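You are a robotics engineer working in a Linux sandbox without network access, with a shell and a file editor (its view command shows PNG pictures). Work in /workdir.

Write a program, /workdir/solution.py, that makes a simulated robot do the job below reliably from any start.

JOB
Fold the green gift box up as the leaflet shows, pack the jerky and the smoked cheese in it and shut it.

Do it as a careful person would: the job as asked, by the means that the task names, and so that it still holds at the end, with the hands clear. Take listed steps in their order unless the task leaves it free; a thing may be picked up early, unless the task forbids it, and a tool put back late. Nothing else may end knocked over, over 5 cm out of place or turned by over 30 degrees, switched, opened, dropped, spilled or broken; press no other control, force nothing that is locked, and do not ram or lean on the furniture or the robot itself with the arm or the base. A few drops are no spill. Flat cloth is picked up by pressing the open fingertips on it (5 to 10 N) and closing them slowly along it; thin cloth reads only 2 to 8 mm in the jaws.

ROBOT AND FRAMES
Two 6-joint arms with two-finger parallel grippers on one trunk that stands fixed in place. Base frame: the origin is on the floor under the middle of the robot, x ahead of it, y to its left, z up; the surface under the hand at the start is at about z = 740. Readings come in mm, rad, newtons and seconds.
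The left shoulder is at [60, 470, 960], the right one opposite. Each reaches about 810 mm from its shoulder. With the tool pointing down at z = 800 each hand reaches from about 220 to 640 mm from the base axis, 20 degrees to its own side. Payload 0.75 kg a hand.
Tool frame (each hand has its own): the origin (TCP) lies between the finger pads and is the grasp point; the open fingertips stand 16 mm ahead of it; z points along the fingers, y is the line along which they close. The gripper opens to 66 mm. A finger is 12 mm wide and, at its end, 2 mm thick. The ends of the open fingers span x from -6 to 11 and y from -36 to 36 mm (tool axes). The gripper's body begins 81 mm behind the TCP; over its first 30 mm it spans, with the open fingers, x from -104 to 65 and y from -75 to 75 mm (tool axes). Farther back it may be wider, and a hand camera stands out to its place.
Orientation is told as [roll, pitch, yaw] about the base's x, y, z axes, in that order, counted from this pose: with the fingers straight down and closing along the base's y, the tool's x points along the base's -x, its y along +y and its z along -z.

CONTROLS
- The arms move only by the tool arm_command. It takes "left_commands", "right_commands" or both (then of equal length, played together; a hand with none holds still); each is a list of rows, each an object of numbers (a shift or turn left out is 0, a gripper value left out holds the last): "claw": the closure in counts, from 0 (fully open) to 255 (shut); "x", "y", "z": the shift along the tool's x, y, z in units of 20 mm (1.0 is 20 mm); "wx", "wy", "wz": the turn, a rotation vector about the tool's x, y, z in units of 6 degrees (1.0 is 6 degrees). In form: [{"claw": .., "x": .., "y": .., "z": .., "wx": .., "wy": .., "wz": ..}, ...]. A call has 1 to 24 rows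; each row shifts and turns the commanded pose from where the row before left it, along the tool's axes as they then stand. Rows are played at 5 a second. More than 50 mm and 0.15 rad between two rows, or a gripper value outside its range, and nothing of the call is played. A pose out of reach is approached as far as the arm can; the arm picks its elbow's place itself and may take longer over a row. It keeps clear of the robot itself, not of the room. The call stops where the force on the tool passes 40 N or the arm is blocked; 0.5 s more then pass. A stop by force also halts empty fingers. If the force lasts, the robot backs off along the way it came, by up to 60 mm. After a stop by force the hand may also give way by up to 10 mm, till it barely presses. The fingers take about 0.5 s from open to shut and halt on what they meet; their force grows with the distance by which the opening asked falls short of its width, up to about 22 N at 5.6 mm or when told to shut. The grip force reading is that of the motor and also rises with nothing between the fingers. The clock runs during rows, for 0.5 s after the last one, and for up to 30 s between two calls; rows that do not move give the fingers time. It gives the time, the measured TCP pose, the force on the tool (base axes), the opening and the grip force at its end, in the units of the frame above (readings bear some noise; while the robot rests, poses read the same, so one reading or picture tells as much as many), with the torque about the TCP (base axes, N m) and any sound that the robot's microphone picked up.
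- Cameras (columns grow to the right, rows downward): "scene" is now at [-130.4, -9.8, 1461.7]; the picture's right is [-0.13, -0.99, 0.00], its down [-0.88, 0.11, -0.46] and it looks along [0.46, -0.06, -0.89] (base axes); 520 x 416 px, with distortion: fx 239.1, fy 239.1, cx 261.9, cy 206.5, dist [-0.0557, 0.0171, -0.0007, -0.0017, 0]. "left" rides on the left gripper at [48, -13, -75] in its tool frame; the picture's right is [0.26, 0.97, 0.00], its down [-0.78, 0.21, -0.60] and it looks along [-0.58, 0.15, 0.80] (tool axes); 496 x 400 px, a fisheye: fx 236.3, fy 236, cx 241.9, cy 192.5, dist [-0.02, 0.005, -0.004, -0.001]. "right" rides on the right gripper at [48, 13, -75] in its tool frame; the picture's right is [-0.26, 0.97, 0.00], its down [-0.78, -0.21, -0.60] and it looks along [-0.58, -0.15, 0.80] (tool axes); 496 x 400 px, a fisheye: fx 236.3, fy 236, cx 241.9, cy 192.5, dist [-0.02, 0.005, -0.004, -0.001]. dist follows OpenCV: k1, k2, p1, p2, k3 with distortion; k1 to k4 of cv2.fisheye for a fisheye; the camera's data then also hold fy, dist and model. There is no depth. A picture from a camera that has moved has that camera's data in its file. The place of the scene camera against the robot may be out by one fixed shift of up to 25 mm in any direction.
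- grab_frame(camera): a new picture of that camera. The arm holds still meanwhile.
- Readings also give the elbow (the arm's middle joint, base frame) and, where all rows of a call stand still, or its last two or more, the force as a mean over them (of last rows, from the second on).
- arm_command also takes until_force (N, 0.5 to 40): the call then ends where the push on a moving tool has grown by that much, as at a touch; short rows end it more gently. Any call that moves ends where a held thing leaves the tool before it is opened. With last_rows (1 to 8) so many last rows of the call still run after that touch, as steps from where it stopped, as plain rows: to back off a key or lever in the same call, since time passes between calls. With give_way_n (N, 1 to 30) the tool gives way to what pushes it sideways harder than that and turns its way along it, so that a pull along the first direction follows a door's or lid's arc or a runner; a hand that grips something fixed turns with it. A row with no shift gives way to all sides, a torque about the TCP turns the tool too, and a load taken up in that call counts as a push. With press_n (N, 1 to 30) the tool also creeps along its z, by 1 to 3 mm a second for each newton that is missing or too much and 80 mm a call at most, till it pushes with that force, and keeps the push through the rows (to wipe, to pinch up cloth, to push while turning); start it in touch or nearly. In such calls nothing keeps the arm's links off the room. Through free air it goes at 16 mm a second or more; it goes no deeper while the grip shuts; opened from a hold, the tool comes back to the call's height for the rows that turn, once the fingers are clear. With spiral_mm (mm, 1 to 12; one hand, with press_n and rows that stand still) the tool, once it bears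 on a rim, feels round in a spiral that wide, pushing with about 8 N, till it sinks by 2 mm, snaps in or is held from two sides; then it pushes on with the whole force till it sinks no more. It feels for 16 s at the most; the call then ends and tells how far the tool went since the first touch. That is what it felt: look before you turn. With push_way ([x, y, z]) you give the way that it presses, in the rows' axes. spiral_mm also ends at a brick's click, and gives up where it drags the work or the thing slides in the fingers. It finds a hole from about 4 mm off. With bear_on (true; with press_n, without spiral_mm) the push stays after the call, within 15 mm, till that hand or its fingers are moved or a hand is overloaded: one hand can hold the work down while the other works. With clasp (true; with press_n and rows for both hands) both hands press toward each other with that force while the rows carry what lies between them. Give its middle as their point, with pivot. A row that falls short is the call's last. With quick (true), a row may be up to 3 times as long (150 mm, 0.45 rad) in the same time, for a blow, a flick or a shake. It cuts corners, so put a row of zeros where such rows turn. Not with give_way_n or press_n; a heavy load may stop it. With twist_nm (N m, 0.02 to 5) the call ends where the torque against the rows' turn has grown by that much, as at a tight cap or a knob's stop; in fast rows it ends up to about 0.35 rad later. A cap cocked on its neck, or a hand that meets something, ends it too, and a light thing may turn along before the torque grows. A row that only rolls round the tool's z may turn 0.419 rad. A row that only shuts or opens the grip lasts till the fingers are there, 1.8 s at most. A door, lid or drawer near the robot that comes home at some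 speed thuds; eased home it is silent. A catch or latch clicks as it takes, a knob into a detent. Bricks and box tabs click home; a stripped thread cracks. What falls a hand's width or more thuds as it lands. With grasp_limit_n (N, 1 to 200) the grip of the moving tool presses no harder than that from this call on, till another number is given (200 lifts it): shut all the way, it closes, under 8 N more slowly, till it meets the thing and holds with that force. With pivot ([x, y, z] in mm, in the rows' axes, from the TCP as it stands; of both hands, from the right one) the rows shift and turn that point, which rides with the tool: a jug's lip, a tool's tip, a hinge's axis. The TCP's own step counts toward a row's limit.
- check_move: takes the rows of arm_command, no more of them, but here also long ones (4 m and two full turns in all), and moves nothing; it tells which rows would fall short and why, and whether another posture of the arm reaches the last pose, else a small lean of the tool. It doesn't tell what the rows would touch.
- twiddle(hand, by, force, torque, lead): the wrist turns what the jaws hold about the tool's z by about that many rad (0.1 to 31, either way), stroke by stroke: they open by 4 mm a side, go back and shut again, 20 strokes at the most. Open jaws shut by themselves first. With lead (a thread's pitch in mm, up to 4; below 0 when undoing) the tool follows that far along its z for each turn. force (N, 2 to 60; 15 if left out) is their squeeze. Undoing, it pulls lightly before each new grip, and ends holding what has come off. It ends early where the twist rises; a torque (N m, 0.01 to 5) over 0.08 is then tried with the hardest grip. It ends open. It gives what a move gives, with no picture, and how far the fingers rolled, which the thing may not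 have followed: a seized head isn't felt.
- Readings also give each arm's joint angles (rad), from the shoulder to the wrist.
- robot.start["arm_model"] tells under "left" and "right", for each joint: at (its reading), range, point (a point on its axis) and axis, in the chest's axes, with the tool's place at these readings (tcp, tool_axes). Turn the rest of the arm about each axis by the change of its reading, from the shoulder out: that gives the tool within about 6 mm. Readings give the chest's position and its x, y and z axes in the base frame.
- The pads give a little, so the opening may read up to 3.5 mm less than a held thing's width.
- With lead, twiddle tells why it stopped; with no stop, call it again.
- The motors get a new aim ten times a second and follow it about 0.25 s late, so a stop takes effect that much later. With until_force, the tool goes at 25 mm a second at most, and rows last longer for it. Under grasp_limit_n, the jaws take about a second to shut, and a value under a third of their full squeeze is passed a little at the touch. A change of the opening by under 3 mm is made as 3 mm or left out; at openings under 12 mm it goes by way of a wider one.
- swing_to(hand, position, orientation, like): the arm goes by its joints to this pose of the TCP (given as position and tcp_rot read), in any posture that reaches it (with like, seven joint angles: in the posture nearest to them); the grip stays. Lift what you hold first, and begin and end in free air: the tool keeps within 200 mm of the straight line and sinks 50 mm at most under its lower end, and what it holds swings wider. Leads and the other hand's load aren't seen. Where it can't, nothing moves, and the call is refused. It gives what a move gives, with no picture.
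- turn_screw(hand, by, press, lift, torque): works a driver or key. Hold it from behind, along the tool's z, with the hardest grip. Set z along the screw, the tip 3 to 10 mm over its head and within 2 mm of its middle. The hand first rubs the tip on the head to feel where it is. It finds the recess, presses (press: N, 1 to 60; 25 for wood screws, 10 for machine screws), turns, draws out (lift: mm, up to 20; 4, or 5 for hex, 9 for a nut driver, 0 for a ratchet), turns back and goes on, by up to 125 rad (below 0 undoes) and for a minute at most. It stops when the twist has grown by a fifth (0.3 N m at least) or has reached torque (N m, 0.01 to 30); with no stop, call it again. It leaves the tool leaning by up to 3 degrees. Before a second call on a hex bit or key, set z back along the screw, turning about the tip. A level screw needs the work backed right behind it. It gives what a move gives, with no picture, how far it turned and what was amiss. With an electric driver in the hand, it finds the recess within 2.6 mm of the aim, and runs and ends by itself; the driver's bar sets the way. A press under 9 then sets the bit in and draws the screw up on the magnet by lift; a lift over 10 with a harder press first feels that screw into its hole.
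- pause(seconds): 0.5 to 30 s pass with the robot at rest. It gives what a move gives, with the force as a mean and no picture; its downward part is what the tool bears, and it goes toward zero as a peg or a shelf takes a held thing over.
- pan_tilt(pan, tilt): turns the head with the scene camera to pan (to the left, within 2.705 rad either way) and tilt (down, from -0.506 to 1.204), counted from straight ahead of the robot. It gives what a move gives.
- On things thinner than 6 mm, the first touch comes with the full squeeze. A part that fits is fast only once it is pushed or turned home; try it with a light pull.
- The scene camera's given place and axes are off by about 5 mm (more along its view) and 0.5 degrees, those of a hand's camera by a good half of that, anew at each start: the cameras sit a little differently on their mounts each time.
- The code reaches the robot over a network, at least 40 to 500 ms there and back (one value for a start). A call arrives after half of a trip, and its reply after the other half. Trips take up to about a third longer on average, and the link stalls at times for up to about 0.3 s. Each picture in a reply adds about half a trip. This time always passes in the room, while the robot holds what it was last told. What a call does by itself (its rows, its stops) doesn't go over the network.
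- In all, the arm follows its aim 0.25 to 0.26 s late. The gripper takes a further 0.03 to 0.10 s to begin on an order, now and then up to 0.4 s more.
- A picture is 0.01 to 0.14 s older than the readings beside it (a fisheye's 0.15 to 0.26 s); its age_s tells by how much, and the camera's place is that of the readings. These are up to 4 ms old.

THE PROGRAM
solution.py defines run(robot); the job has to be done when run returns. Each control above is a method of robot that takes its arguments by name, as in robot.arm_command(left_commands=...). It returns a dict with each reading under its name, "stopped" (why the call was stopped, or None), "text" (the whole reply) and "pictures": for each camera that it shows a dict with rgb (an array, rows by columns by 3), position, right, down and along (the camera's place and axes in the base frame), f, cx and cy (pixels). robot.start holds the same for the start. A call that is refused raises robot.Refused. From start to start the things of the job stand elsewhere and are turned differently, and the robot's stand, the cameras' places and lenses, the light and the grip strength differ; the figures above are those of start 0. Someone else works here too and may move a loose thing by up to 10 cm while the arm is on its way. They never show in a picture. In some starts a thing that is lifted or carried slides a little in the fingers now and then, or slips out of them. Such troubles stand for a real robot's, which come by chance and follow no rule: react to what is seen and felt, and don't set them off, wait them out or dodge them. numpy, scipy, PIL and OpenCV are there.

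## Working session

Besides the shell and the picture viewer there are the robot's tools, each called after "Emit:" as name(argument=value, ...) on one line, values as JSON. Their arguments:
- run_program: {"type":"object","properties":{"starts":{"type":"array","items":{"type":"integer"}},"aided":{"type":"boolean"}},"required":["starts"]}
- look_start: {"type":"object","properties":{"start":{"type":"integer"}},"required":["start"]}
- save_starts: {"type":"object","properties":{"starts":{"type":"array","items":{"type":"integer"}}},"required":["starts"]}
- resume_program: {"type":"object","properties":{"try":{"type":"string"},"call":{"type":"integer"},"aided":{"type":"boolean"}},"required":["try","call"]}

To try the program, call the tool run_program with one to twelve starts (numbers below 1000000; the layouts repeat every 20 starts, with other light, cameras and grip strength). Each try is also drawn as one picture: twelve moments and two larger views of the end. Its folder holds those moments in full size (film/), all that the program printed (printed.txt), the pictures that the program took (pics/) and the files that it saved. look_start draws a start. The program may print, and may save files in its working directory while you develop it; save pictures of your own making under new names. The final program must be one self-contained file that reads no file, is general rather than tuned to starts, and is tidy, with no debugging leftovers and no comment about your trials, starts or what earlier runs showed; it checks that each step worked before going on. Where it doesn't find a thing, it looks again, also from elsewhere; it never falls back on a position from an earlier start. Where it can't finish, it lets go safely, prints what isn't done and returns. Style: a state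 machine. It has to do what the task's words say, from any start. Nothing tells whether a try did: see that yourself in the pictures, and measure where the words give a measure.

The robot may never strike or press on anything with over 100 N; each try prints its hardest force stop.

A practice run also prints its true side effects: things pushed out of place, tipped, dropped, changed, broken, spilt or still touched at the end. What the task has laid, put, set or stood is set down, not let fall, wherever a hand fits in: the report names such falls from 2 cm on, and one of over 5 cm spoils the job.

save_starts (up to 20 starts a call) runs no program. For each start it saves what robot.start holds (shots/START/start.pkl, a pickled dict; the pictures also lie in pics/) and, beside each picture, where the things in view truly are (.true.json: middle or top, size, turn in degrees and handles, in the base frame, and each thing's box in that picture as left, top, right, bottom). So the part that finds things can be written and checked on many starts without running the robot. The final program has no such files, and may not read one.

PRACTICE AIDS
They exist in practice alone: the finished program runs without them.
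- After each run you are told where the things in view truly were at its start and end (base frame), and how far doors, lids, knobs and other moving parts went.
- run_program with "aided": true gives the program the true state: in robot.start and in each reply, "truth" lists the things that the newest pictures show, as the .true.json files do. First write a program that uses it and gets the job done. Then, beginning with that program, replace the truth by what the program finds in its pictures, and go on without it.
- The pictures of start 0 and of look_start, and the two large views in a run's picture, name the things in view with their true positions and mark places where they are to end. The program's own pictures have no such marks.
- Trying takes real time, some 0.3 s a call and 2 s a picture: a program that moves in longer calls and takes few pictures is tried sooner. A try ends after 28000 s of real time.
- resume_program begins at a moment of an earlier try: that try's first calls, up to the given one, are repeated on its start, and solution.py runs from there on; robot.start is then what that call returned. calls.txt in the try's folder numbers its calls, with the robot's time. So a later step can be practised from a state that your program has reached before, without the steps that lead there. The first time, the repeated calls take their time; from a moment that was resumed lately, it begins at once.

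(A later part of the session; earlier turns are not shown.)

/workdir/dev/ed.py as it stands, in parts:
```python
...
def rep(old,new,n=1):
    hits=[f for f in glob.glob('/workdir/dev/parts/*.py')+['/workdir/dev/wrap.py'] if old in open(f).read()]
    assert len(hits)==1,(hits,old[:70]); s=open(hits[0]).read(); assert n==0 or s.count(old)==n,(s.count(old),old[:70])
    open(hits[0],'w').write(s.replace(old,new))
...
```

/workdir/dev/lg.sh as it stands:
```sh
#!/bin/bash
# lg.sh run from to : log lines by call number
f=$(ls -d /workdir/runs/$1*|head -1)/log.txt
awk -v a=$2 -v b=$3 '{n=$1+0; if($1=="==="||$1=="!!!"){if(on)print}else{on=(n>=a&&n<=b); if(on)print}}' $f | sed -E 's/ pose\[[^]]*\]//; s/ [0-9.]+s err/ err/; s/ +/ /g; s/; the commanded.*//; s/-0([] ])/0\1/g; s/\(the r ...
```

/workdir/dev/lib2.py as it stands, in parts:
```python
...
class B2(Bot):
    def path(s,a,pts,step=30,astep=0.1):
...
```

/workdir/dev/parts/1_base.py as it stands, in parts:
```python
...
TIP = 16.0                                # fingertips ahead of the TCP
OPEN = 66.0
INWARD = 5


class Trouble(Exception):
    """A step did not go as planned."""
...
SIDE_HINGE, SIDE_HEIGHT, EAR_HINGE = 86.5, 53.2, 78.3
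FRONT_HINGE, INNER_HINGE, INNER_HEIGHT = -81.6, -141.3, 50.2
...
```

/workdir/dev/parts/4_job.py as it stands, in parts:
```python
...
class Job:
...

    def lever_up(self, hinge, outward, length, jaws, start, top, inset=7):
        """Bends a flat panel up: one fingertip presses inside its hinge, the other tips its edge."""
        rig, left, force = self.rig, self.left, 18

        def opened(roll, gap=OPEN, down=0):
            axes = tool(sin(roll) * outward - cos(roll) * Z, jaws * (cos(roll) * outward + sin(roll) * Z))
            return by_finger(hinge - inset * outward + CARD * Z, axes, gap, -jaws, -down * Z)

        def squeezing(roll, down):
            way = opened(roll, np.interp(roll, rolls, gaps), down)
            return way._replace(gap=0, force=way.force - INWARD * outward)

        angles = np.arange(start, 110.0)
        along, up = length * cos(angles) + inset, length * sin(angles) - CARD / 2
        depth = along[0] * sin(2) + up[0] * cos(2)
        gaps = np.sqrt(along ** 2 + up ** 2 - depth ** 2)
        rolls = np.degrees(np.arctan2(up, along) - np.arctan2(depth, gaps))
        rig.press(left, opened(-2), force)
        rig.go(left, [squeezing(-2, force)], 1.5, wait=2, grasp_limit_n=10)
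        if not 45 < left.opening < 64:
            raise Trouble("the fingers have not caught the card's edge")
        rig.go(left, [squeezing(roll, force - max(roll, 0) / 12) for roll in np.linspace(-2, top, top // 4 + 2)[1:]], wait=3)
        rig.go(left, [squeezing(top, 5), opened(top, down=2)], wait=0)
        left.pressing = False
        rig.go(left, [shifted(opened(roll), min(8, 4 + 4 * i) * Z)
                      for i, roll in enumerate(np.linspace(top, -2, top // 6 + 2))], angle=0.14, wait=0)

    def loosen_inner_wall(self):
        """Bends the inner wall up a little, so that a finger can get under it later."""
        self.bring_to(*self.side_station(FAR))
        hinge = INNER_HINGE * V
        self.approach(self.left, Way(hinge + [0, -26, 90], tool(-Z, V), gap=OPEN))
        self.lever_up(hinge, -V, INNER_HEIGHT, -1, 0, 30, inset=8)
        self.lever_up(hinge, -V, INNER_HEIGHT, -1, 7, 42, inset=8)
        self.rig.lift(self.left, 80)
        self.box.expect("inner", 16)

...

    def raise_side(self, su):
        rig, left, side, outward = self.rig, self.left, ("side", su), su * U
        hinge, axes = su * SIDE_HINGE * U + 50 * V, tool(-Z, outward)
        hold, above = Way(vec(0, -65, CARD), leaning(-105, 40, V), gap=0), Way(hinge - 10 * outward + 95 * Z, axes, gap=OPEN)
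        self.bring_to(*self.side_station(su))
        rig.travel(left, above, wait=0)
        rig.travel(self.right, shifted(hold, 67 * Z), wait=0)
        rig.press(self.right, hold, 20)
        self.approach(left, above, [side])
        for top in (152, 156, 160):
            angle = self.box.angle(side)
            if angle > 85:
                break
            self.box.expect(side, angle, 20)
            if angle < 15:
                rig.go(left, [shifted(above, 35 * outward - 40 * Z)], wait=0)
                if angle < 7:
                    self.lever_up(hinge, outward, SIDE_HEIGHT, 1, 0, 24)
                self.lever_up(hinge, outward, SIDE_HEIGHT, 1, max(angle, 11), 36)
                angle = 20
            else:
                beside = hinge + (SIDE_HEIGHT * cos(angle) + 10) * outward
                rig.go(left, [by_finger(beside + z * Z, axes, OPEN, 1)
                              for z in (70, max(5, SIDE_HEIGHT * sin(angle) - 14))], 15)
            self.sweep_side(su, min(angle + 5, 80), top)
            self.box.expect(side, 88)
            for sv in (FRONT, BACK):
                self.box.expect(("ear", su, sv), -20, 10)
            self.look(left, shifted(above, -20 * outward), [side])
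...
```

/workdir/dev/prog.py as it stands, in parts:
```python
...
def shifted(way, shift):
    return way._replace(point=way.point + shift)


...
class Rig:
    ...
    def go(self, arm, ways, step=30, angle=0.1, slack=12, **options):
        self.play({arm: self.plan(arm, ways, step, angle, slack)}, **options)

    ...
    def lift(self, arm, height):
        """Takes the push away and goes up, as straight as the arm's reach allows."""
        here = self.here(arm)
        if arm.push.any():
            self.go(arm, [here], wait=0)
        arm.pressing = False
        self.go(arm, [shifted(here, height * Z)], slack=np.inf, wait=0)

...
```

```bash
cd /workdir; cat dev/ed.py; python3 - <<'E'
import sys; sys.path.insert(0,'dev')
from ed import *
rep("OPEN = 66.0\nINWARD = 5\n","OPEN = 66.0\n")
rep('''    def lever_up(self, hinge, outward, length, jaws, start, top, inset=7):
        """Bends a flat panel up: one fingertip presses inside its hinge, the other tips its edge."""
        rig, left, force = self.rig, self.left, 18
''','''    def lever_up(self, hinge, outward, length, jaws, inset, start, top):
        """Bends a flat panel up: one fingertip presses inside its hinge, the other tips its edge.

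        Tells whether the edge has stayed between the fingers.
        """
        rig, left, force = self.rig, self.left, 18
''')
rep("force=way.force - INWARD * outward)","force=way.force - 5 * outward)")
rep('''        if not 45 < left.opening < 64:
            raise Trouble("the fingers have not caught the card's edge")
        rig.go(left, [squeezing(roll, force - max(roll, 0) / 12) for roll in np.linspace(-2, top, top // 4 + 2)[1:]], wait=3)
''','''        rig.go(left, [squeezing(roll, force - max(roll, 0) / 12) for roll in np.linspace(-2, top, top // 4 + 2)[1:]], wait=3)
        held = 45 < left.opening < 64
''')
rep('''                      for i, roll in enumerate(np.linspace(top, -2, top // 6 + 2))], angle=0.14, wait=0)
''','''                      for i, roll in enumerate(np.linspace(top, -2, top // 6 + 2))], angle=0.14, wait=0)
        return held

    def prise(self, panel, first, further):
        """Levers a panel up twice, and anew for each time that it slips. Tells whether it has risen."""
        held = 0
        for angles in (first, further, further, further):
            if held < 2:
                held += self.lever_up(*panel, *angles)
        return held > 0
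''')
rep('''        self.lever_up(hinge, -V, INNER_HEIGHT, -1, 0, 30, inset=8)
        self.lever_up(hinge, -V, INNER_HEIGHT, -1, 7, 42, inset=8)
        self.rig.lift(self.left, 80)
''','''        if not self.prise((hinge, -V, INNER_HEIGHT, -1, 8), (0, 30), (7, 42)):
            raise Trouble("the inner wall keeps slipping off the finger")
        self.rig.lift(self.left, 80)
''')
rep('''            if angle < 15:
                rig.go(left, [shifted(above, 35 * outward - 40 * Z)], wait=0)
                if angle < 7:
                    self.lever_up(hinge, outward, SIDE_HEIGHT, 1, 0, 24)
                self.lever_up(hinge, outward, SIDE_HEIGHT, 1, max(angle, 11), 36)
                angle = 20
''','''            if angle < 60:
                rig.go(left, [shifted(above, 35 * outward - 40 * Z)], wait=0)
                self.prise((hinge, outward, SIDE_HEIGHT, 1, 7), (0, 24), (11, 36))
                angle = 20
''')
rep('''    def raise_side(self, su):
''','''    def raise_side(self, su):
        """Levers a side off the table and sweeps it over. From above, a flat one may look half raised."""
''')
E
dev/lg.sh 065_start54 520 615 210
```

```text
import glob
def rep(old,new,n=1):
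    hits=[f for f in glob.glob('/workdir/dev/parts/*.py')+['/workdir/dev/wrap.py'] if old in open(f).read()]
    assert len(hits)==1,(hits,old[:70]); s=open(hits[0]).read(); assert n==0 or s.count(old)==n,(s.count(old),old[:70])
    open(hits[0],'w').write(s.replace(old,new))
def method(name,new,file='4_job'):
    """replace a whole def (by name) with new text"""
    import re
    p=f'/workdir/dev/parts/{file}.py'; s=open(p).read(); m=re.search(rf'^( {{0,4}})def {name}\(',s,re.M); ind=len(m.group(1))
    e=re.compile(rf'\n\n+(?= {{0,{ind}}}\S)').search(s,m.end()); end=e.start() if e else len(s.rstrip())
    open(p,'w').write(s[:m.start()]+new.strip('\n')+s[end:])
520 put:1617 r[-33 4 8] e[-3 -2 -3] F[0 0 5] o50 box[-7 3 1 1 0]
521 put:1618 r[-33 5 7] e[-3 -1 -3] F[-1 -1 1] o59 box[-7 3 1 1 0]
522 put:1619 r[-32 7 96] e[-2 1 0] F[0 0 -4] o59 box[-7 3 1 1 0]
523 look:966 r[3 -116 130] e[3 -1 0] F[7 9 -2] o66 box[-7 3 1 1 0]
525 LOOK right True n228 s0.94 err[ 6.7 -2.5 -0.7] F=86~0/90 B=29~1/33 Lid=5~1/-1 RBe=96~2/90 LBe=93~3/90
525 PACK right smoked cheese 0.80 [399.7 9.5 90. ] err[7.7 2.5] -1
525 PACK right jerky 0.87 [333.7 11.5 90. ] err[5.7 2.5] -1
=== shut_lid () call 525 t=1169
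526 look:966 l[-60 250 229] e[0 0 -1] F[-6 5 -3] o66 box[-7 3 1 1 0]
528 LOOK left True n238 s0.84 err[ 7.7 -5. -1.1] F=86~0/90 B=32~1/33 Lid=0~2/-1 Fl=53~1/68 RBe=96~2/90 LBe=93~3/90
529 clamp_front:1418 r[12 -80 81] e[2 -1 1] F[1 1 4] o36 box[-8 5 1 1 0]
530 clamp_front:1419 r[11 -78 19] e[1 0 1] F[2 1 4] o36 box[-8 5 1 1 0]
531 clamp_front:1420 r[10 -78 18] e[0 0 0] F[-1 -2 4] o8 box[-8 3 1 1 0] I=93
532 clamp_front:1422 r[10 -78 18] e[1 0 2] F[3 4 21] o8 box[-8 3 1 1 0] T=87
533 shut_lid:1782 l[0 336 122] e[0 0 1] F[1 -1 4] o66 box[-8 3 1 1 0]
534 shut_lid:1783 l[1 228 54] e[1 -1 2] F[-5 2 5] o66 box[-8 3 1 1 0] B=37
535 shut_lid:1784 l[1 91 80] e[1 -2 3] F[-6 5 5] o66 box[-8 3 2 1 0] B=90 Lid=5
536 shut_lid:1785 r[3 -69 52] e[-7 5 0] F[1 0 3] o25 box[-11 8 1 0 0] Lid=10
537 shut_lid:1787 l[-1 76 80] e[-1 -3 2] F[-1 3 -5] o66 box[-11 8 1 0 0] Lid=36
538 shut_lid:1788 l[-1 71 77] e[-1 -3 2] F[-7 9 4] o66 box[-11 8 1 0 0] Lid=48
539 shut_lid:1790 r[0 -124 75] e[0 1 0] F[6 3 -6] o0 box[-11 7 1 0 0]
540 shut_lid:1791 l[-1 66 72] e[-1 -3 2] F[-4 7 4] o66 box[-11 6 1 0 0] Lid=53
541 tuck_flap:1752 l[-1 59 65] e[-1 -4 2] F[1 -1 5] o66 box[-11 5 1 0 0] Lid=60
542 tuck_flap:1756 r[1 -77 108] e[1 0 0] F[-5 -6 4] o0 box[-11 5 1 0 0] Fl=72
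543 tuck_flap:1757 l[-1 59 63] e[-1 -5 1] F[3 1 4] o66 r[-8 -51 99] e[-8 7 2] F[-5 -9 4] o0 box[-12 5 1 0 0] Fl=124
544 tuck_flap:1759 l[-1 54 54] e[-1 -5 4] F[-4 10 8] o66 r[-11 -57 68] e[-11 11 4] F[2 0 4] o0 box[-12 2 1 0 0] Lid=72
545 tuck_flap:1762 l[-1 53 53] e[-1 -5 3] F[-5 3 7] o66 r[-1 -105 66] e[-1 1 0] F[5 4 -7] o0 box[-12 2 1 0 0] Fl=96
546 shut_lid:1794 l[0 52 53] e[0 -5 8] F[-9 8 13] o66 box[-11 1 1 0 0]
=== press_lid () call 546 t=1224
547 press_lid:1805 r[-1 -98 120] e[-1 2 0] F[0 -1 -5] o0 box[-11 1 1 0 0]
548 press_lid:1806 r[5 -49 95] e[5 11 25] F[-3 -2 25] o0 box[-11 1 1 0 0]
549 press_lid:1807 l[0 53 52] e[0 -4 8] F[-5 10 10] o66 box[-11 1 1 0 0]
550 press_lid:1807 l[-1 55 106] e[-1 -2 2] F[-1 2 -6] o66 box[-11 1 1 0 0] T=90 I=91 B=88 Lid=76 Fl=92
551 rest:958 l[367 53 112] e[-2 -2 2] F[0 1 -6] o66 box[358 -2 1 0 0]
552 rest:959 l[290 419 218] e[0 -1 -2] F[5 -3 1] o66 box[358 -2 1 0 0]
553 press_lid:1811 r[5 -46 94] e[5 14 30] F[-1 -1 29] o0 box[-11 1 1 0 0]
554 press_lid:1811 r[5 -46 94] e[5 14 35] F[-5 -6 34] o0 box[-11 1 1 0 0]
555 press_lid:1811 r[5 -46 94] e[5 14 40] F[0 -1 0] o0 box[-11 1 1 0 0] stopped in row 3 (right hand): the force on the tool passed its limit at 40 N 
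!!! TROUBLE the move was stopped: stopped in row 3 (right hand): the force on the tool passed its limit at 40 N 
556 draw_back:946 r[4 -46 130] e[-1 -1 -5] F[0 0 -7] o0 box[-11 -14 2 0 0] Lid=60 Fl=73
557 let_go:938 box[-15 -18 1 1 0]
558 rest:959 r[310 -319 198] e[0 1 -2] F[6 6 0] o66 box[360 -372 12 52 7] B=65 Lid=43
559 draw_back:949 l[-81 423 218] e[0 0 0] F[0 0 -1] o66 box[-8 -370 12 52 7]
560 let_go:938 box[-8 -370 12 52 7]
561 rest:959 l[290 421 220] e[0 1 0] F[3 1 3] o66 box[359 -373 12 52 7]
=== press_lid () call 561 t=1250
562 press_lid:1805 r[1 -102 121] e[1 -2 1] F[-6 -7 4] o0 box[-20 -260 2 33 0] B=36 Lid=77 Fl=100
563 press_lid:1806 r[2 -49 100] e[2 11 30] F[-8 -6 35] o0 box[-17 -247 4 30 2] B=0 Lid=101 Fl=117 RBe=98 LBe=101
564 press_lid:1807 l[-81 422 279] e[-1 0 -1] F[0 1 -5] o66 box[-17 -247 4 30 2] RBe=102 LBe=105
565 rest:959 l[289 420 220] e[-1 0 0] F[2 1 3] o66 box[351 -250 4 30 2]
566 press_lid:1811 r[4 -48 101] e[4 12 37] F[0 -1 1] o0 box[-16 -246 1 28 0] Fl=114 RBe=95 LBe=96 stopped in row 3 (right hand): the force on the tool passed its limit at 40 N 
!!! TROUBLE the move was stopped: stopped in row 3 (right hand): the force on the tool passed its limit at 40 N 
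567 draw_back:946 r[4 -49 140] e[-1 0 -1] F[0 1 -6] o0 box[-16 -246 1 29 0] B=20 Lid=77 Fl=82 LBe=93
568 let_go:938 box[-16 -246 1 29 0]
569 rest:959 r[310 -318 199] e[0 2 -1] F[6 6 0] o66 box[331 -349 1 25 0] Lid=55 Fl=73 RBe=92 Lw=86
570 draw_back:949 l[-80 422 219] e[0 0 0] F[1 0 1] o66 box[-37 -346 1 25 0]
571 let_go:938 box[-37 -346 1 25 0]
572 rest:959 l[290 420 220] e[0 0 0] F[5 -4 2] o66 box[331 -349 1 25 0]
=== press_lid () call 572 t=1268
573 press_lid:1805 r[0 -102 119] e[0 -2 -1] F[-6 -7 2] o0 box[-32 -343 1 23 0] B=6 Lid=41 Rw=75
574 press_lid:1806 r[0 -62 67] e[0 -2 -3] F[1 2 4] o0 box[-32 -343 1 23 0]
575 press_lid:1807 l[-80 423 278] e[0 0 -2] F[-1 -1 -6] o66 box[-32 -343 1 23 0]
576 rest:959 l[290 421 220] e[0 1 0] F[2 1 4] o66 box[336 -346 1 23 0]
577 press_lid:1811 r[-1 -64 59] e[-1 -4 -5] F[2 1 4] o0 box[-31 -343 2 24 0] Rw=82
578 press_lid:1811 r[-1 -64 57] e[-1 -4 -5] F[1 1 5] o0 box[-30 -343 3 24 1] B=3
579 press_lid:1816 r[-1 -65 56] e[-1 -5 -5] F[0 -1 3] o0 box[-30 -343 2 24 1] Rw=85
580 press_lid:1816 r[2 -62 110] e[2 -2 -2] F[-1 -1 -6] o0 box[-30 -342 1 24 0]
581 look:966 r[-9 -210 151] e[19 5 16] F[17 11 6] o64 box[-95 -396 23 -1 14] B=0 Lid=56 Fl=121 Lw=92
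583 LOOK right False n6 s0.05 err[ 95.7 396. 0.9] F=86~0/90? T=86~1/90 I=94~1/90 B=90~8/0 Lid=90~8/56 Fl=92~8/124 Rw=88~1/83 Lw=88~1/93 LBe=90~1/93
584 LOOK scene True n227 s0.60 err[ 17.4 254.9 -4.9] F=86~0/90? I=96~1/90 B=80~1/0 Lid=89~5/56 Fl=88~6/125 Rw=88~1/83 Lw=88~1/93 LBe=90~1/93
585 press_lid:1822 r[57 -69 124] e[57 8 28] F[1 0 -2] o2 box[0 -260 7 7 3] Fl=126 Rw=96 stopped in row 2 (right hand): the force on the tool passed its limit at 40 N 
!!! TROUBLE the move was stopped: stopped in row 2 (right hand): the force on the tool passed its limit at 40 N 
586 draw_back:949 r[66 -70 128] e[9 -1 4] F[5 0 -1] o23 box[1 -260 7 7 4] Fl=123 Rw=90
587 draw_back:951 r[53 -76 184] e[3 -1 1] F[2 0 -4] o44 box[14 -262 29 4 18] B=4 Lid=53 Fl=87
588 let_go:938 box[14 -262 30 4 19]
589 rest:959 r[310 -320 199] e[0 0 -1] F[7 4 0] o66 box[279 -401 1 3 0] B=11 Fl=74 Lw=88
590 draw_back:949 l[-60 562 218] e[0 0 0] F[0 0 0] o66 box[15 -257 1 9 0]
591 let_go:938 box[15 -257 1 9 0]
592 rest:959 l[290 420 220] e[0 0 0] F[6 1 2] o66 box[279 -401 1 3 0]
=== press_lid () call 592 t=1308
593 press_lid:1805 r[0 -102 120] e[0 -2 0] F[3 -1 4] o0 box[15 -257 1 9 0]
594 press_lid:1806 r[-1 -62 69] e[-1 -2 -1] F[1 1 3] o0 box[15 -257 1 9 0] B=2 Lid=43
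595 press_lid:1807 l[-58 561 278] e[0 0 -2] F[1 1 -5] o66 box[15 -257 1 9 0]
596 rest:959 l[291 419 220] e[1 -1 0] F[1 1 4] o66 box[279 -401 1 3 0]
597 press_lid:1811 r[-1 -63 62] e[-1 -3 -2] F[1 1 4] o0 box[15 -257 1 9 0]
598 press_lid:1811 r[-1 -63 57] e[-1 -3 -3] F[1 2 5] o0 box[15 -257 1 9 0] Lid=40
599 press_lid:1816 r[-1 -63 56] e[-1 -3 -3] F[-2 -1 0] o0 box[15 -257 1 9 0]
600 press_lid:1816 r[1 -60 108] e[1 0 -1] F[-1 -1 -6] o0 box[15 -257 1 9 0]
601 look:966 r[-29 -216 134] e[-1 -1 -1] F[3 3 -2] o66 box[15 -257 1 9 0]
603 LOOK right True n104 s0.55 err[ -4.6 151.7 1.2] F=86~0/90 I=96~1/90 B=24~2/3 Lid=96~2/40 Fl=90~4/73? LBe=90~1/93
=== shut_lid () call 603 t=1327
604 look:966 r[-27 -214 135] e[1 1 0] F[-6 3 -2] o66 box[-6 -152 1 -1 0] Ls=91
606 LOOK right True n202 s0.65 err[ -2.7 168.7 9.1] F=86~0/90 I=96~1/90 B=91~5/3 Lid=43~6/40 Fl=35~1/73? LBe=89~1/93
607 clamp_front:1418 r[9 -79 80] e[-1 -1 0] F[-5 -4 2] o36 box[-33 -166 1 -9 0]
608 clamp_front:1419 r[12 -71 44] e[2 7 26] F[-2 -1 3] o36 box[-31 -165 1 -9 0] B=5 Rs=92 RBe=84 stopped in row 4 (right hand): the force on the tool passed its limit at 47 N 
!!! TROUBLE the move was stopped: stopped in row 4 (right hand): the force on the tool passed its limit at 47 N 
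609 draw_back:949 r[12 -71 44] e[0 0 0] F[-3 0 4] o48 box[-30 -165 1 -9 0] RBe=90
610 draw_back:951 r[4 -74 102] e[-1 -3 -2] F[0 -1 -6] o66 box[-30 -165 1 -10 0] RBe=93
611 let_go:938 box[-30 -165 1 -10 0]
612 rest:958 r[289 -308 109] e[-1 -1 -1] F[-1 1 -6] o66 box[282 -400 1 2 0]
613 rest:959 r[310 -320 198] e[0 0 -2] F[-1 0 -5] o66 box[282 -400 1 2 0]
614 draw_back:949 l[150 634 217] e[1 0 0] F[1 0 1] o66 box[-30 -165 1 -10 0]
615 let_go:938 box[-30 -165 1 -10 0]
```

```bash
cd /workdir; for r in runs/065_* runs/064_* runs/063_*; do echo "== $r"; grep -E "tuck_flap|shut_lid:179[4]|press_lid:1806|=== END" $r/log.txt | head -8 | sed -E 's/ F\[[^]]*\]//g; s/ o(66|0)//g; s/tuck_flap:/t/' | cut -c1-150; done
```

```text
== runs/065_start44
578 t1752 l[-3 60 63] e[-3 -4 1] box[-4 -2 1 -1 0] Lid=62
579 t1756 r[0 -77 105] e[0 1 2] box[-4 -2 1 -1 0]
580 t1757 l[-4 61 61] e[-4 -3 -1] r[-7 -52 97] e[-7 8 3] box[-5 -1 1 -1 0] Fl=124
581 t1759 l[-4 54 51] e[-4 -4 2] r[-11 -57 68] e[-11 11 4] box[-5 -3 1 -1 0] Lid=75
582 t1762 l[-4 54 50] e[-4 -4 -0] r[-1 -105 67] e[-1 2 1] box[-5 -3 1 -1 0] Lid=78 Fl=96
583 shut_lid:1794 l[-4 54 43] e[-4 -3 -1] box[-5 -3 1 -1 0] Lid=86 Fl=93
585 press_lid:1806 r[-1 -62 69] e[-1 -2 -1] box[-5 -3 1 -1 0]
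=== END 607 1206.0 F=90 T=87 I=92 B=88 Lid=92 Fl=88 Rs=89 Rw=88 RFe=90 RBe=90 Ls=89 Lw=88 LFe=90 LBe=90
== runs/065_start47
554 t1752 l[-4 62 62] e[-4 -2 -1] box[2 0 1 0 0] Lid=63
555 t1756 r[1 -78 103] e[1 0 -0] box[2 0 1 0 0]
556 t1757 l[-5 61 60] e[-5 -2 -2] r[-9 -51 95] e[-9 8 2] box[2 0 1 0 0] B=85 Lid=72 Fl=118
557 t1759 l[-5 56 52] e[-5 -2 2] r[-9 -59 68] e[-9 9 4] box[2 0 1 0 0] B=90 Lid=75
558 t1762 l[-3 57 47] e[-3 -1 -3] r[1 -105 66] e[1 1 -0] box[2 0 1 0 0] Lid=82 Fl=95
559 shut_lid:1794 l[-3 57 41] e[-3 0 -4] box[2 0 1 0 0] Lid=89 Fl=91
561 press_lid:1806 r[0 -61 67] e[0 -1 -3] box[2 0 1 0 0]
=== END 583 1239.8 F=90 T=89 I=91 B=88 Lid=92 Fl=87 Rs=89 Rw=88 RFe=90 RBe=90 Ls=89 Lw=88 LFe=90 LBe=90
== runs/065_start48
567 t1752 l[-4 60 61] e[-4 -3 -1] box[-12 1 1 0 0] Lid=65 Lw=87
568 t1756 r[1 -79 99] e[1 1 0] box[-12 1 1 0 0]
569 t1757 l[-5 60 59] e[-5 -3 -3] r[-7 -52 91] e[-7 8 2] box[-12 1 1 0 0] B=87 Lid=71 Fl=127
570 t1759 l[-4 54 52] e[-4 -5 2] r[-11 -57 67] e[-11 11 3] box[-12 -3 1 0 0] B=90 Lid=74 Fl=130
571 t1762 l[-3 56 47] e[-3 -2 -3] r[0 -105 66] e[0 1 0] box[-12 -3 1 -1 0] B=87 Lid=83 Fl=93
572 shut_lid:1794 l[-3 56 41] e[-3 -1 -3] box[-12 -3 1 -1 0] Lid=89 Fl=90
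574 press_lid:1806 r[-1 -61 67] e[-1 -1 -3] box[-12 -3 1 -1 0]
=== END 596 1081.9 F=90 T=88 I=92 B=88 Lid=93 Fl=87 Rs=89 Rw=88 RFe=90 RBe=90 Ls=89 Lw=88 LFe=90 LBe=90
== runs/065_start49
568 t1752 l[-3 60 64] e[-3 -3 2] box[-3 1 1 0 0] Lid=61
569 t1756 r[0 -77 108] e[0 -1 1] box[-3 1 1 0 0]
570 t1757 l[-4 60 62] e[-4 -4 -0] r[-9 -52 98] e[-9 7 1] box[-3 1 1 0 0] Fl=123
571 t1759 l[-4 55 53] e[-4 -4 3] r[-10 -59 67] e[-10 10 3] box[-3 0 1 0 0] Lid=73
572 t1762 l[-3 55 51] e[-3 -4 1] r[2 -107 65] e[2 -1 -1] box[-3 0 1 0 0] Fl=98
573 shut_lid:1794 l[-4 55 43] e[-4 -2 -1] box[-3 0 1 0 0] Lid=84 Fl=94
575 press_lid:1806 r[-1 -62 68] e[-1 -2 -2] box[-3 0 1 0 0] Lid=87
=== END 597 1196.4 F=90 T=85 I=94 B=87 Lid=90 Fl=90 Rs=89 Rw=89 RFe=90 RBe=89 Ls=89 Lw=88 LFe=90 LBe=89
== runs/065_start50
804 t1752 l[-3 62 62] e[-3 -2 -0] box[-6 4 1 -1 0] Lid=62
805 t1756 r[3 -78 105] e[3 -1 2] box[-6 4 1 -1 0]
806 t1757 l[-3 61 60] e[-3 -3 -2] r[-9 -52 95] e[-9 8 2] box[-6 4 1 -1 0] Fl=125
807 t1759 l[-3 55 51] e[-3 -4 2] r[-12 -57 68] e[-12 11 5] box[-6 1 1 -1 0] Lid=74
808 t1762 l[-3 55 48] e[-3 -3 -2] r[0 -104 66] e[0 2 0] box[-6 1 1 -1 0] Lid=77 Fl=97
809 shut_lid:1794 l[-3 55 43] e[-3 -2 -1] box[-6 1 1 -1 0] Lid=83
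811 press_lid:1806 r[1 -60 68] e[1 0 -2] box[-6 1 1 -1 0] Lid=87 Fl=92
=== END 833 1632.1 F=90 T=88 I=91 B=87 Lid=89 Fl=90 Rs=89 Rw=89 RFe=90 RBe=89 Ls=89 Lw=88 LFe=90 LBe=89
== runs/065_start51
=== END 554 1058.4 F=90 T=86 I=94 B=31 Lid=-1 Fl=69 Rs=89 Rw=88 RFe=90 RBe=90 Ls=89 Lw=85 LFe=90 LBe=90
== runs/065_start52
575 t1752 l[-3 61 61] e[-3 -3 -1] box[-4 5 1 1 0] Lid=65
576 t1756 r[0 -79 103] e[0 0 2] box[-4 5 1 1 0]
577 t1757 l[-6 61 59] e[-6 -3 -3] r[-6 -54 92] e[-6 6 2] box[-4 5 1 0 0] B=86 Lid=73 Fl=122
578 t1759 l[-4 53 52] e[-4 -5 3] r[-11 -60 67] e[-11 8 3] box[-4 1 1 0 0] B=90 Fl=128
579 t1762 l[-4 54 50] e[-4 -4 -0] r[0 -106 67] e[0 0 1] box[-4 0 1 0 0] Lid=79 Fl=96
580 shut_lid:1794 l[-4 54 44] e[-4 -3 -0] box[-4 0 1 0 0] Lid=85 Fl=93
582 press_lid:1806 r[-1 -61 69] e[-1 -1 -1] box[-4 0 1 0 0]
=== END 604 1159.5 F=90 T=84 I=96 B=88 Lid=91 Fl=89 Rs=89 Rw=89 RFe=90 RBe=89 Ls=89 Lw=88 LFe=90 LBe=89
== runs/065_start54
541 t1752 l[-1 59 65] e[-1 -4 2] box[-11 5 1 0 0] Lid=60
542 t1756 r[1 -77 108] e[1 0 -0] box[-11 5 1 0 0] Fl=72
543 t1757 l[-1 59 63] e[-1 -5 1] r[-8 -51 99] e[-8 7 2] box[-12 5 1 0 0] Fl=124
544 t1759 l[-1 54 54] e[-1 -5 4] r[-11 -57 68] e[-11 11 4] box[-12 2 1 0 0] Lid=72
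545 t1762 l[-1 53 53] e[-1 -5 3] r[-1 -105 66] e[-1 1 -0] box[-12 2 1 0 0] Fl=96
546 shut_lid:1794 l[0 52 53] e[0 -5 8] box[-11 1 1 0 0]
548 press_lid:1806 r[5 -49 95] e[5 11 25] box[-11 1 1 0 0]
563 press_lid:1806 r[2 -49 100] e[2 11 30] box[-17 -247 4 30 2] B=-0 Lid=101 Fl=117 RBe=98 LBe=101
== runs/065_start55
647 t1752 l[-3 60 63] e[-3 -3 0] box[-13 3 1 0 0] Lid=63
648 t1756 r[1 -77 103] e[1 1 0] box[-13 3 1 0 0] Fl=72
649 t1757 l[-4 61 61] e[-4 -3 -1] r[-8 -51 95] e[-8 8 3] box[-13 3 1 0 0] Fl=128 Lw=87
650 t1759 l[-3 53 53] e[-3 -5 3] r[-11 -58 68] e[-11 10 4] box[-13 -1 1 -1 0] Lid=73
651 t1762 l[-2 54 49] e[-2 -4 -1] r[1 -106 66] e[1 0 0] box[-13 -2 1 -1 0] Lid=79 Fl=95
652 shut_lid:1794 l[-2 55 44] e[-2 -3 -1] box[-13 -2 1 -1 0] B=88 Lid=85 Fl=92
654 press_lid:1806 r[-1 -62 69] e[-1 -2 -1] box[-13 -2 1 -1 0] Lid=88
=== END 676 1240.3 F=90 T=88 I=91 B=88 Lid=93 Fl=87 Rs=89 Rw=88 RFe=90 RBe=90 Ls=89 Lw=88 LFe=90 LBe=90
== runs/065_start56
556 t1752 l[-2 62 62] e[-2 -2 -1] box[-3 2 1 0 0] Lid=64
557 t1756 r[0 -77 102] e[0 1 -0] box[-3 2 1 0 0]
558 t1757 l[-4 61 60] e[-4 -3 -2] r[-9 -53 93] e[-9 7 1] box[-3 2 1 0 0] Lid=68 Fl=125
559 t1759 l[-2 55 52] e[-2 -3 2] r[-11 -57 67] e[-11 11 3] box[-3 -2 1 0 0] Lid=74 Fl=129
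560 t1762 l[-2 56 46] e[-2 -2 -3] r[-1 -104 65] e[-1 2 -1] box[-3 -3 1 0 0] Lid=81 Fl=95
561 shut_lid:1794 l[-2 56 40] e[-2 -1 -4] box[-3 -3 1 0 0] B=88 Lid=89 Fl=90
563 press_lid:1806 r[-1 -62 68] e[-1 -2 -2] box[-3 -3 1 0 0]
=== END 585 1263.5 F=90 T=88 I=92 B=88 Lid=92 Fl=88 Rs=89 Rw=89 RFe=90 RBe=89 Ls=89 Lw=88 LFe=90 LBe=89
== runs/065_start58
=== END 651 1194.6 F=0 T=0 I=17 B=-0 Lid=0 Fl=0 Rs=90 Rw=0 RFe=-32 RBe=-32 Ls=0 Lw=0 LFe=0 LBe=0
== runs/065_start59
547 t1752 l[-4 63 63] e[-4 -1 0] box[-5 2 1 -1 0] Lid=61
548 t1756 r[2 -78 107] e[2 -2 -1] box[-5 2 1 -1 0] Fl=72
549 t1757 l[-4 63 61] e[-4 0 -1] r[-8 -51 97] e[-8 8 0] box[-5 2 1 -1 0] Fl=126
550 t1759 l[-5 55 51] e[-5 -4 2] r[-11 -57 66] e[-11 11 2] box[-6 0 1 -1 0] Lid=74 Fl=129
551 t1762 l[-5 55 51] e[-5 -4 1] r[-1 -105 66] e[-1 1 -0] box[-6 0 1 -1 0] Fl=98
552 shut_lid:1794 l[-5 55 44] e[-5 -2 -0] box[-6 0 1 -1 0] Lid=84 Fl=93
554 press_lid:1806 r[0 -61 68] e[0 -1 -2] box[-6 0 1 -1 0] Lid=88
=== END 576 1059.0 F=90 T=88 I=91 B=88 Lid=91 Fl=88 Rs=89 Rw=88 RFe=90 RBe=89 Ls=89 Lw=88 LFe=90 LBe=89
== runs/064_start28
565 t1752 l[-6 61 59] e[-6 -2 -3] box[-12 3 1 0 0] B=88 Lid=70
566 t1756 r[0 -80 96] e[0 0 0] box[-12 3 1 0 0]
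567 t1757 l[-6 62 59] e[-6 -2 -4] r[-9 -53 88] e[-9 8 2] box[-12 3 1 0 0] Fl=118
568 t1759 l[-4 55 50] e[-4 -3 1] r[-11 -58 66] e[-11 10 2] box[-11 -1 1 -1 0] Lid=76 Fl=124
569 t1762 l[-4 56 46] e[-4 -2 -4] r[-1 -105 64] e[-1 1 -1] box[-11 -1 1 -1 0] Lid=83 Fl=94
570 shut_lid:1794 l[-4 56 42] e[-4 -1 -3] box[-11 -1 1 -1 0] Lid=87
572 press_lid:1806 r[-1 -63 68] e[-1 -3 -2] box[-11 -1 1 -1 0] Fl=92
=== END 594 1180.2 F=90 T=88 I=91 B=88 Lid=92 Fl=88 Rs=89 Rw=89 RFe=90 RBe=89 Ls=89 Lw=88 LFe=90 LBe=89
== runs/063_start28
565 t1746 l[-1 56 76] e[-1 -8 14] o64 box[-9 -2 1 -1 0] Lid=52
566 t1750 r[0 -66 133] e[0 -1 -0] box[-9 -2 1 -1 0] Fl=73
567 t1751 l[0 55 76] e[0 -9 14] o65 r[-10 -41 119] e[-10 8 -0] box[-9 -2 1 -1 0] Fl=129
568 t1753 l[3 47 75] e[3 -12 26] o64 r[-14 -54 69] e[-14 14 5] box[-6 -10 1 -1 0] Fl=75 RBe=99 LBe=99
569 t1756 l[4 46 75] e[4 -12 26] o64 r[-1 -106 64] e[-1 0 -2] box[-6 -11 1 -1 0]
594 t1746 l[0 58 75] e[0 -6 14] o65 box[-7 0 1 -1 0] Lid=53 Lw=87
595 t1750 r[1 -65 136] e[1 -1 0] box[-7 0 1 -1 0] Fl=66
596 t1751 l[1 56 76] e[1 -8 14] o65 r[-11 -41 122] e[-11 7 0] box[-7 -2 1 -1 0] Fl=129
```

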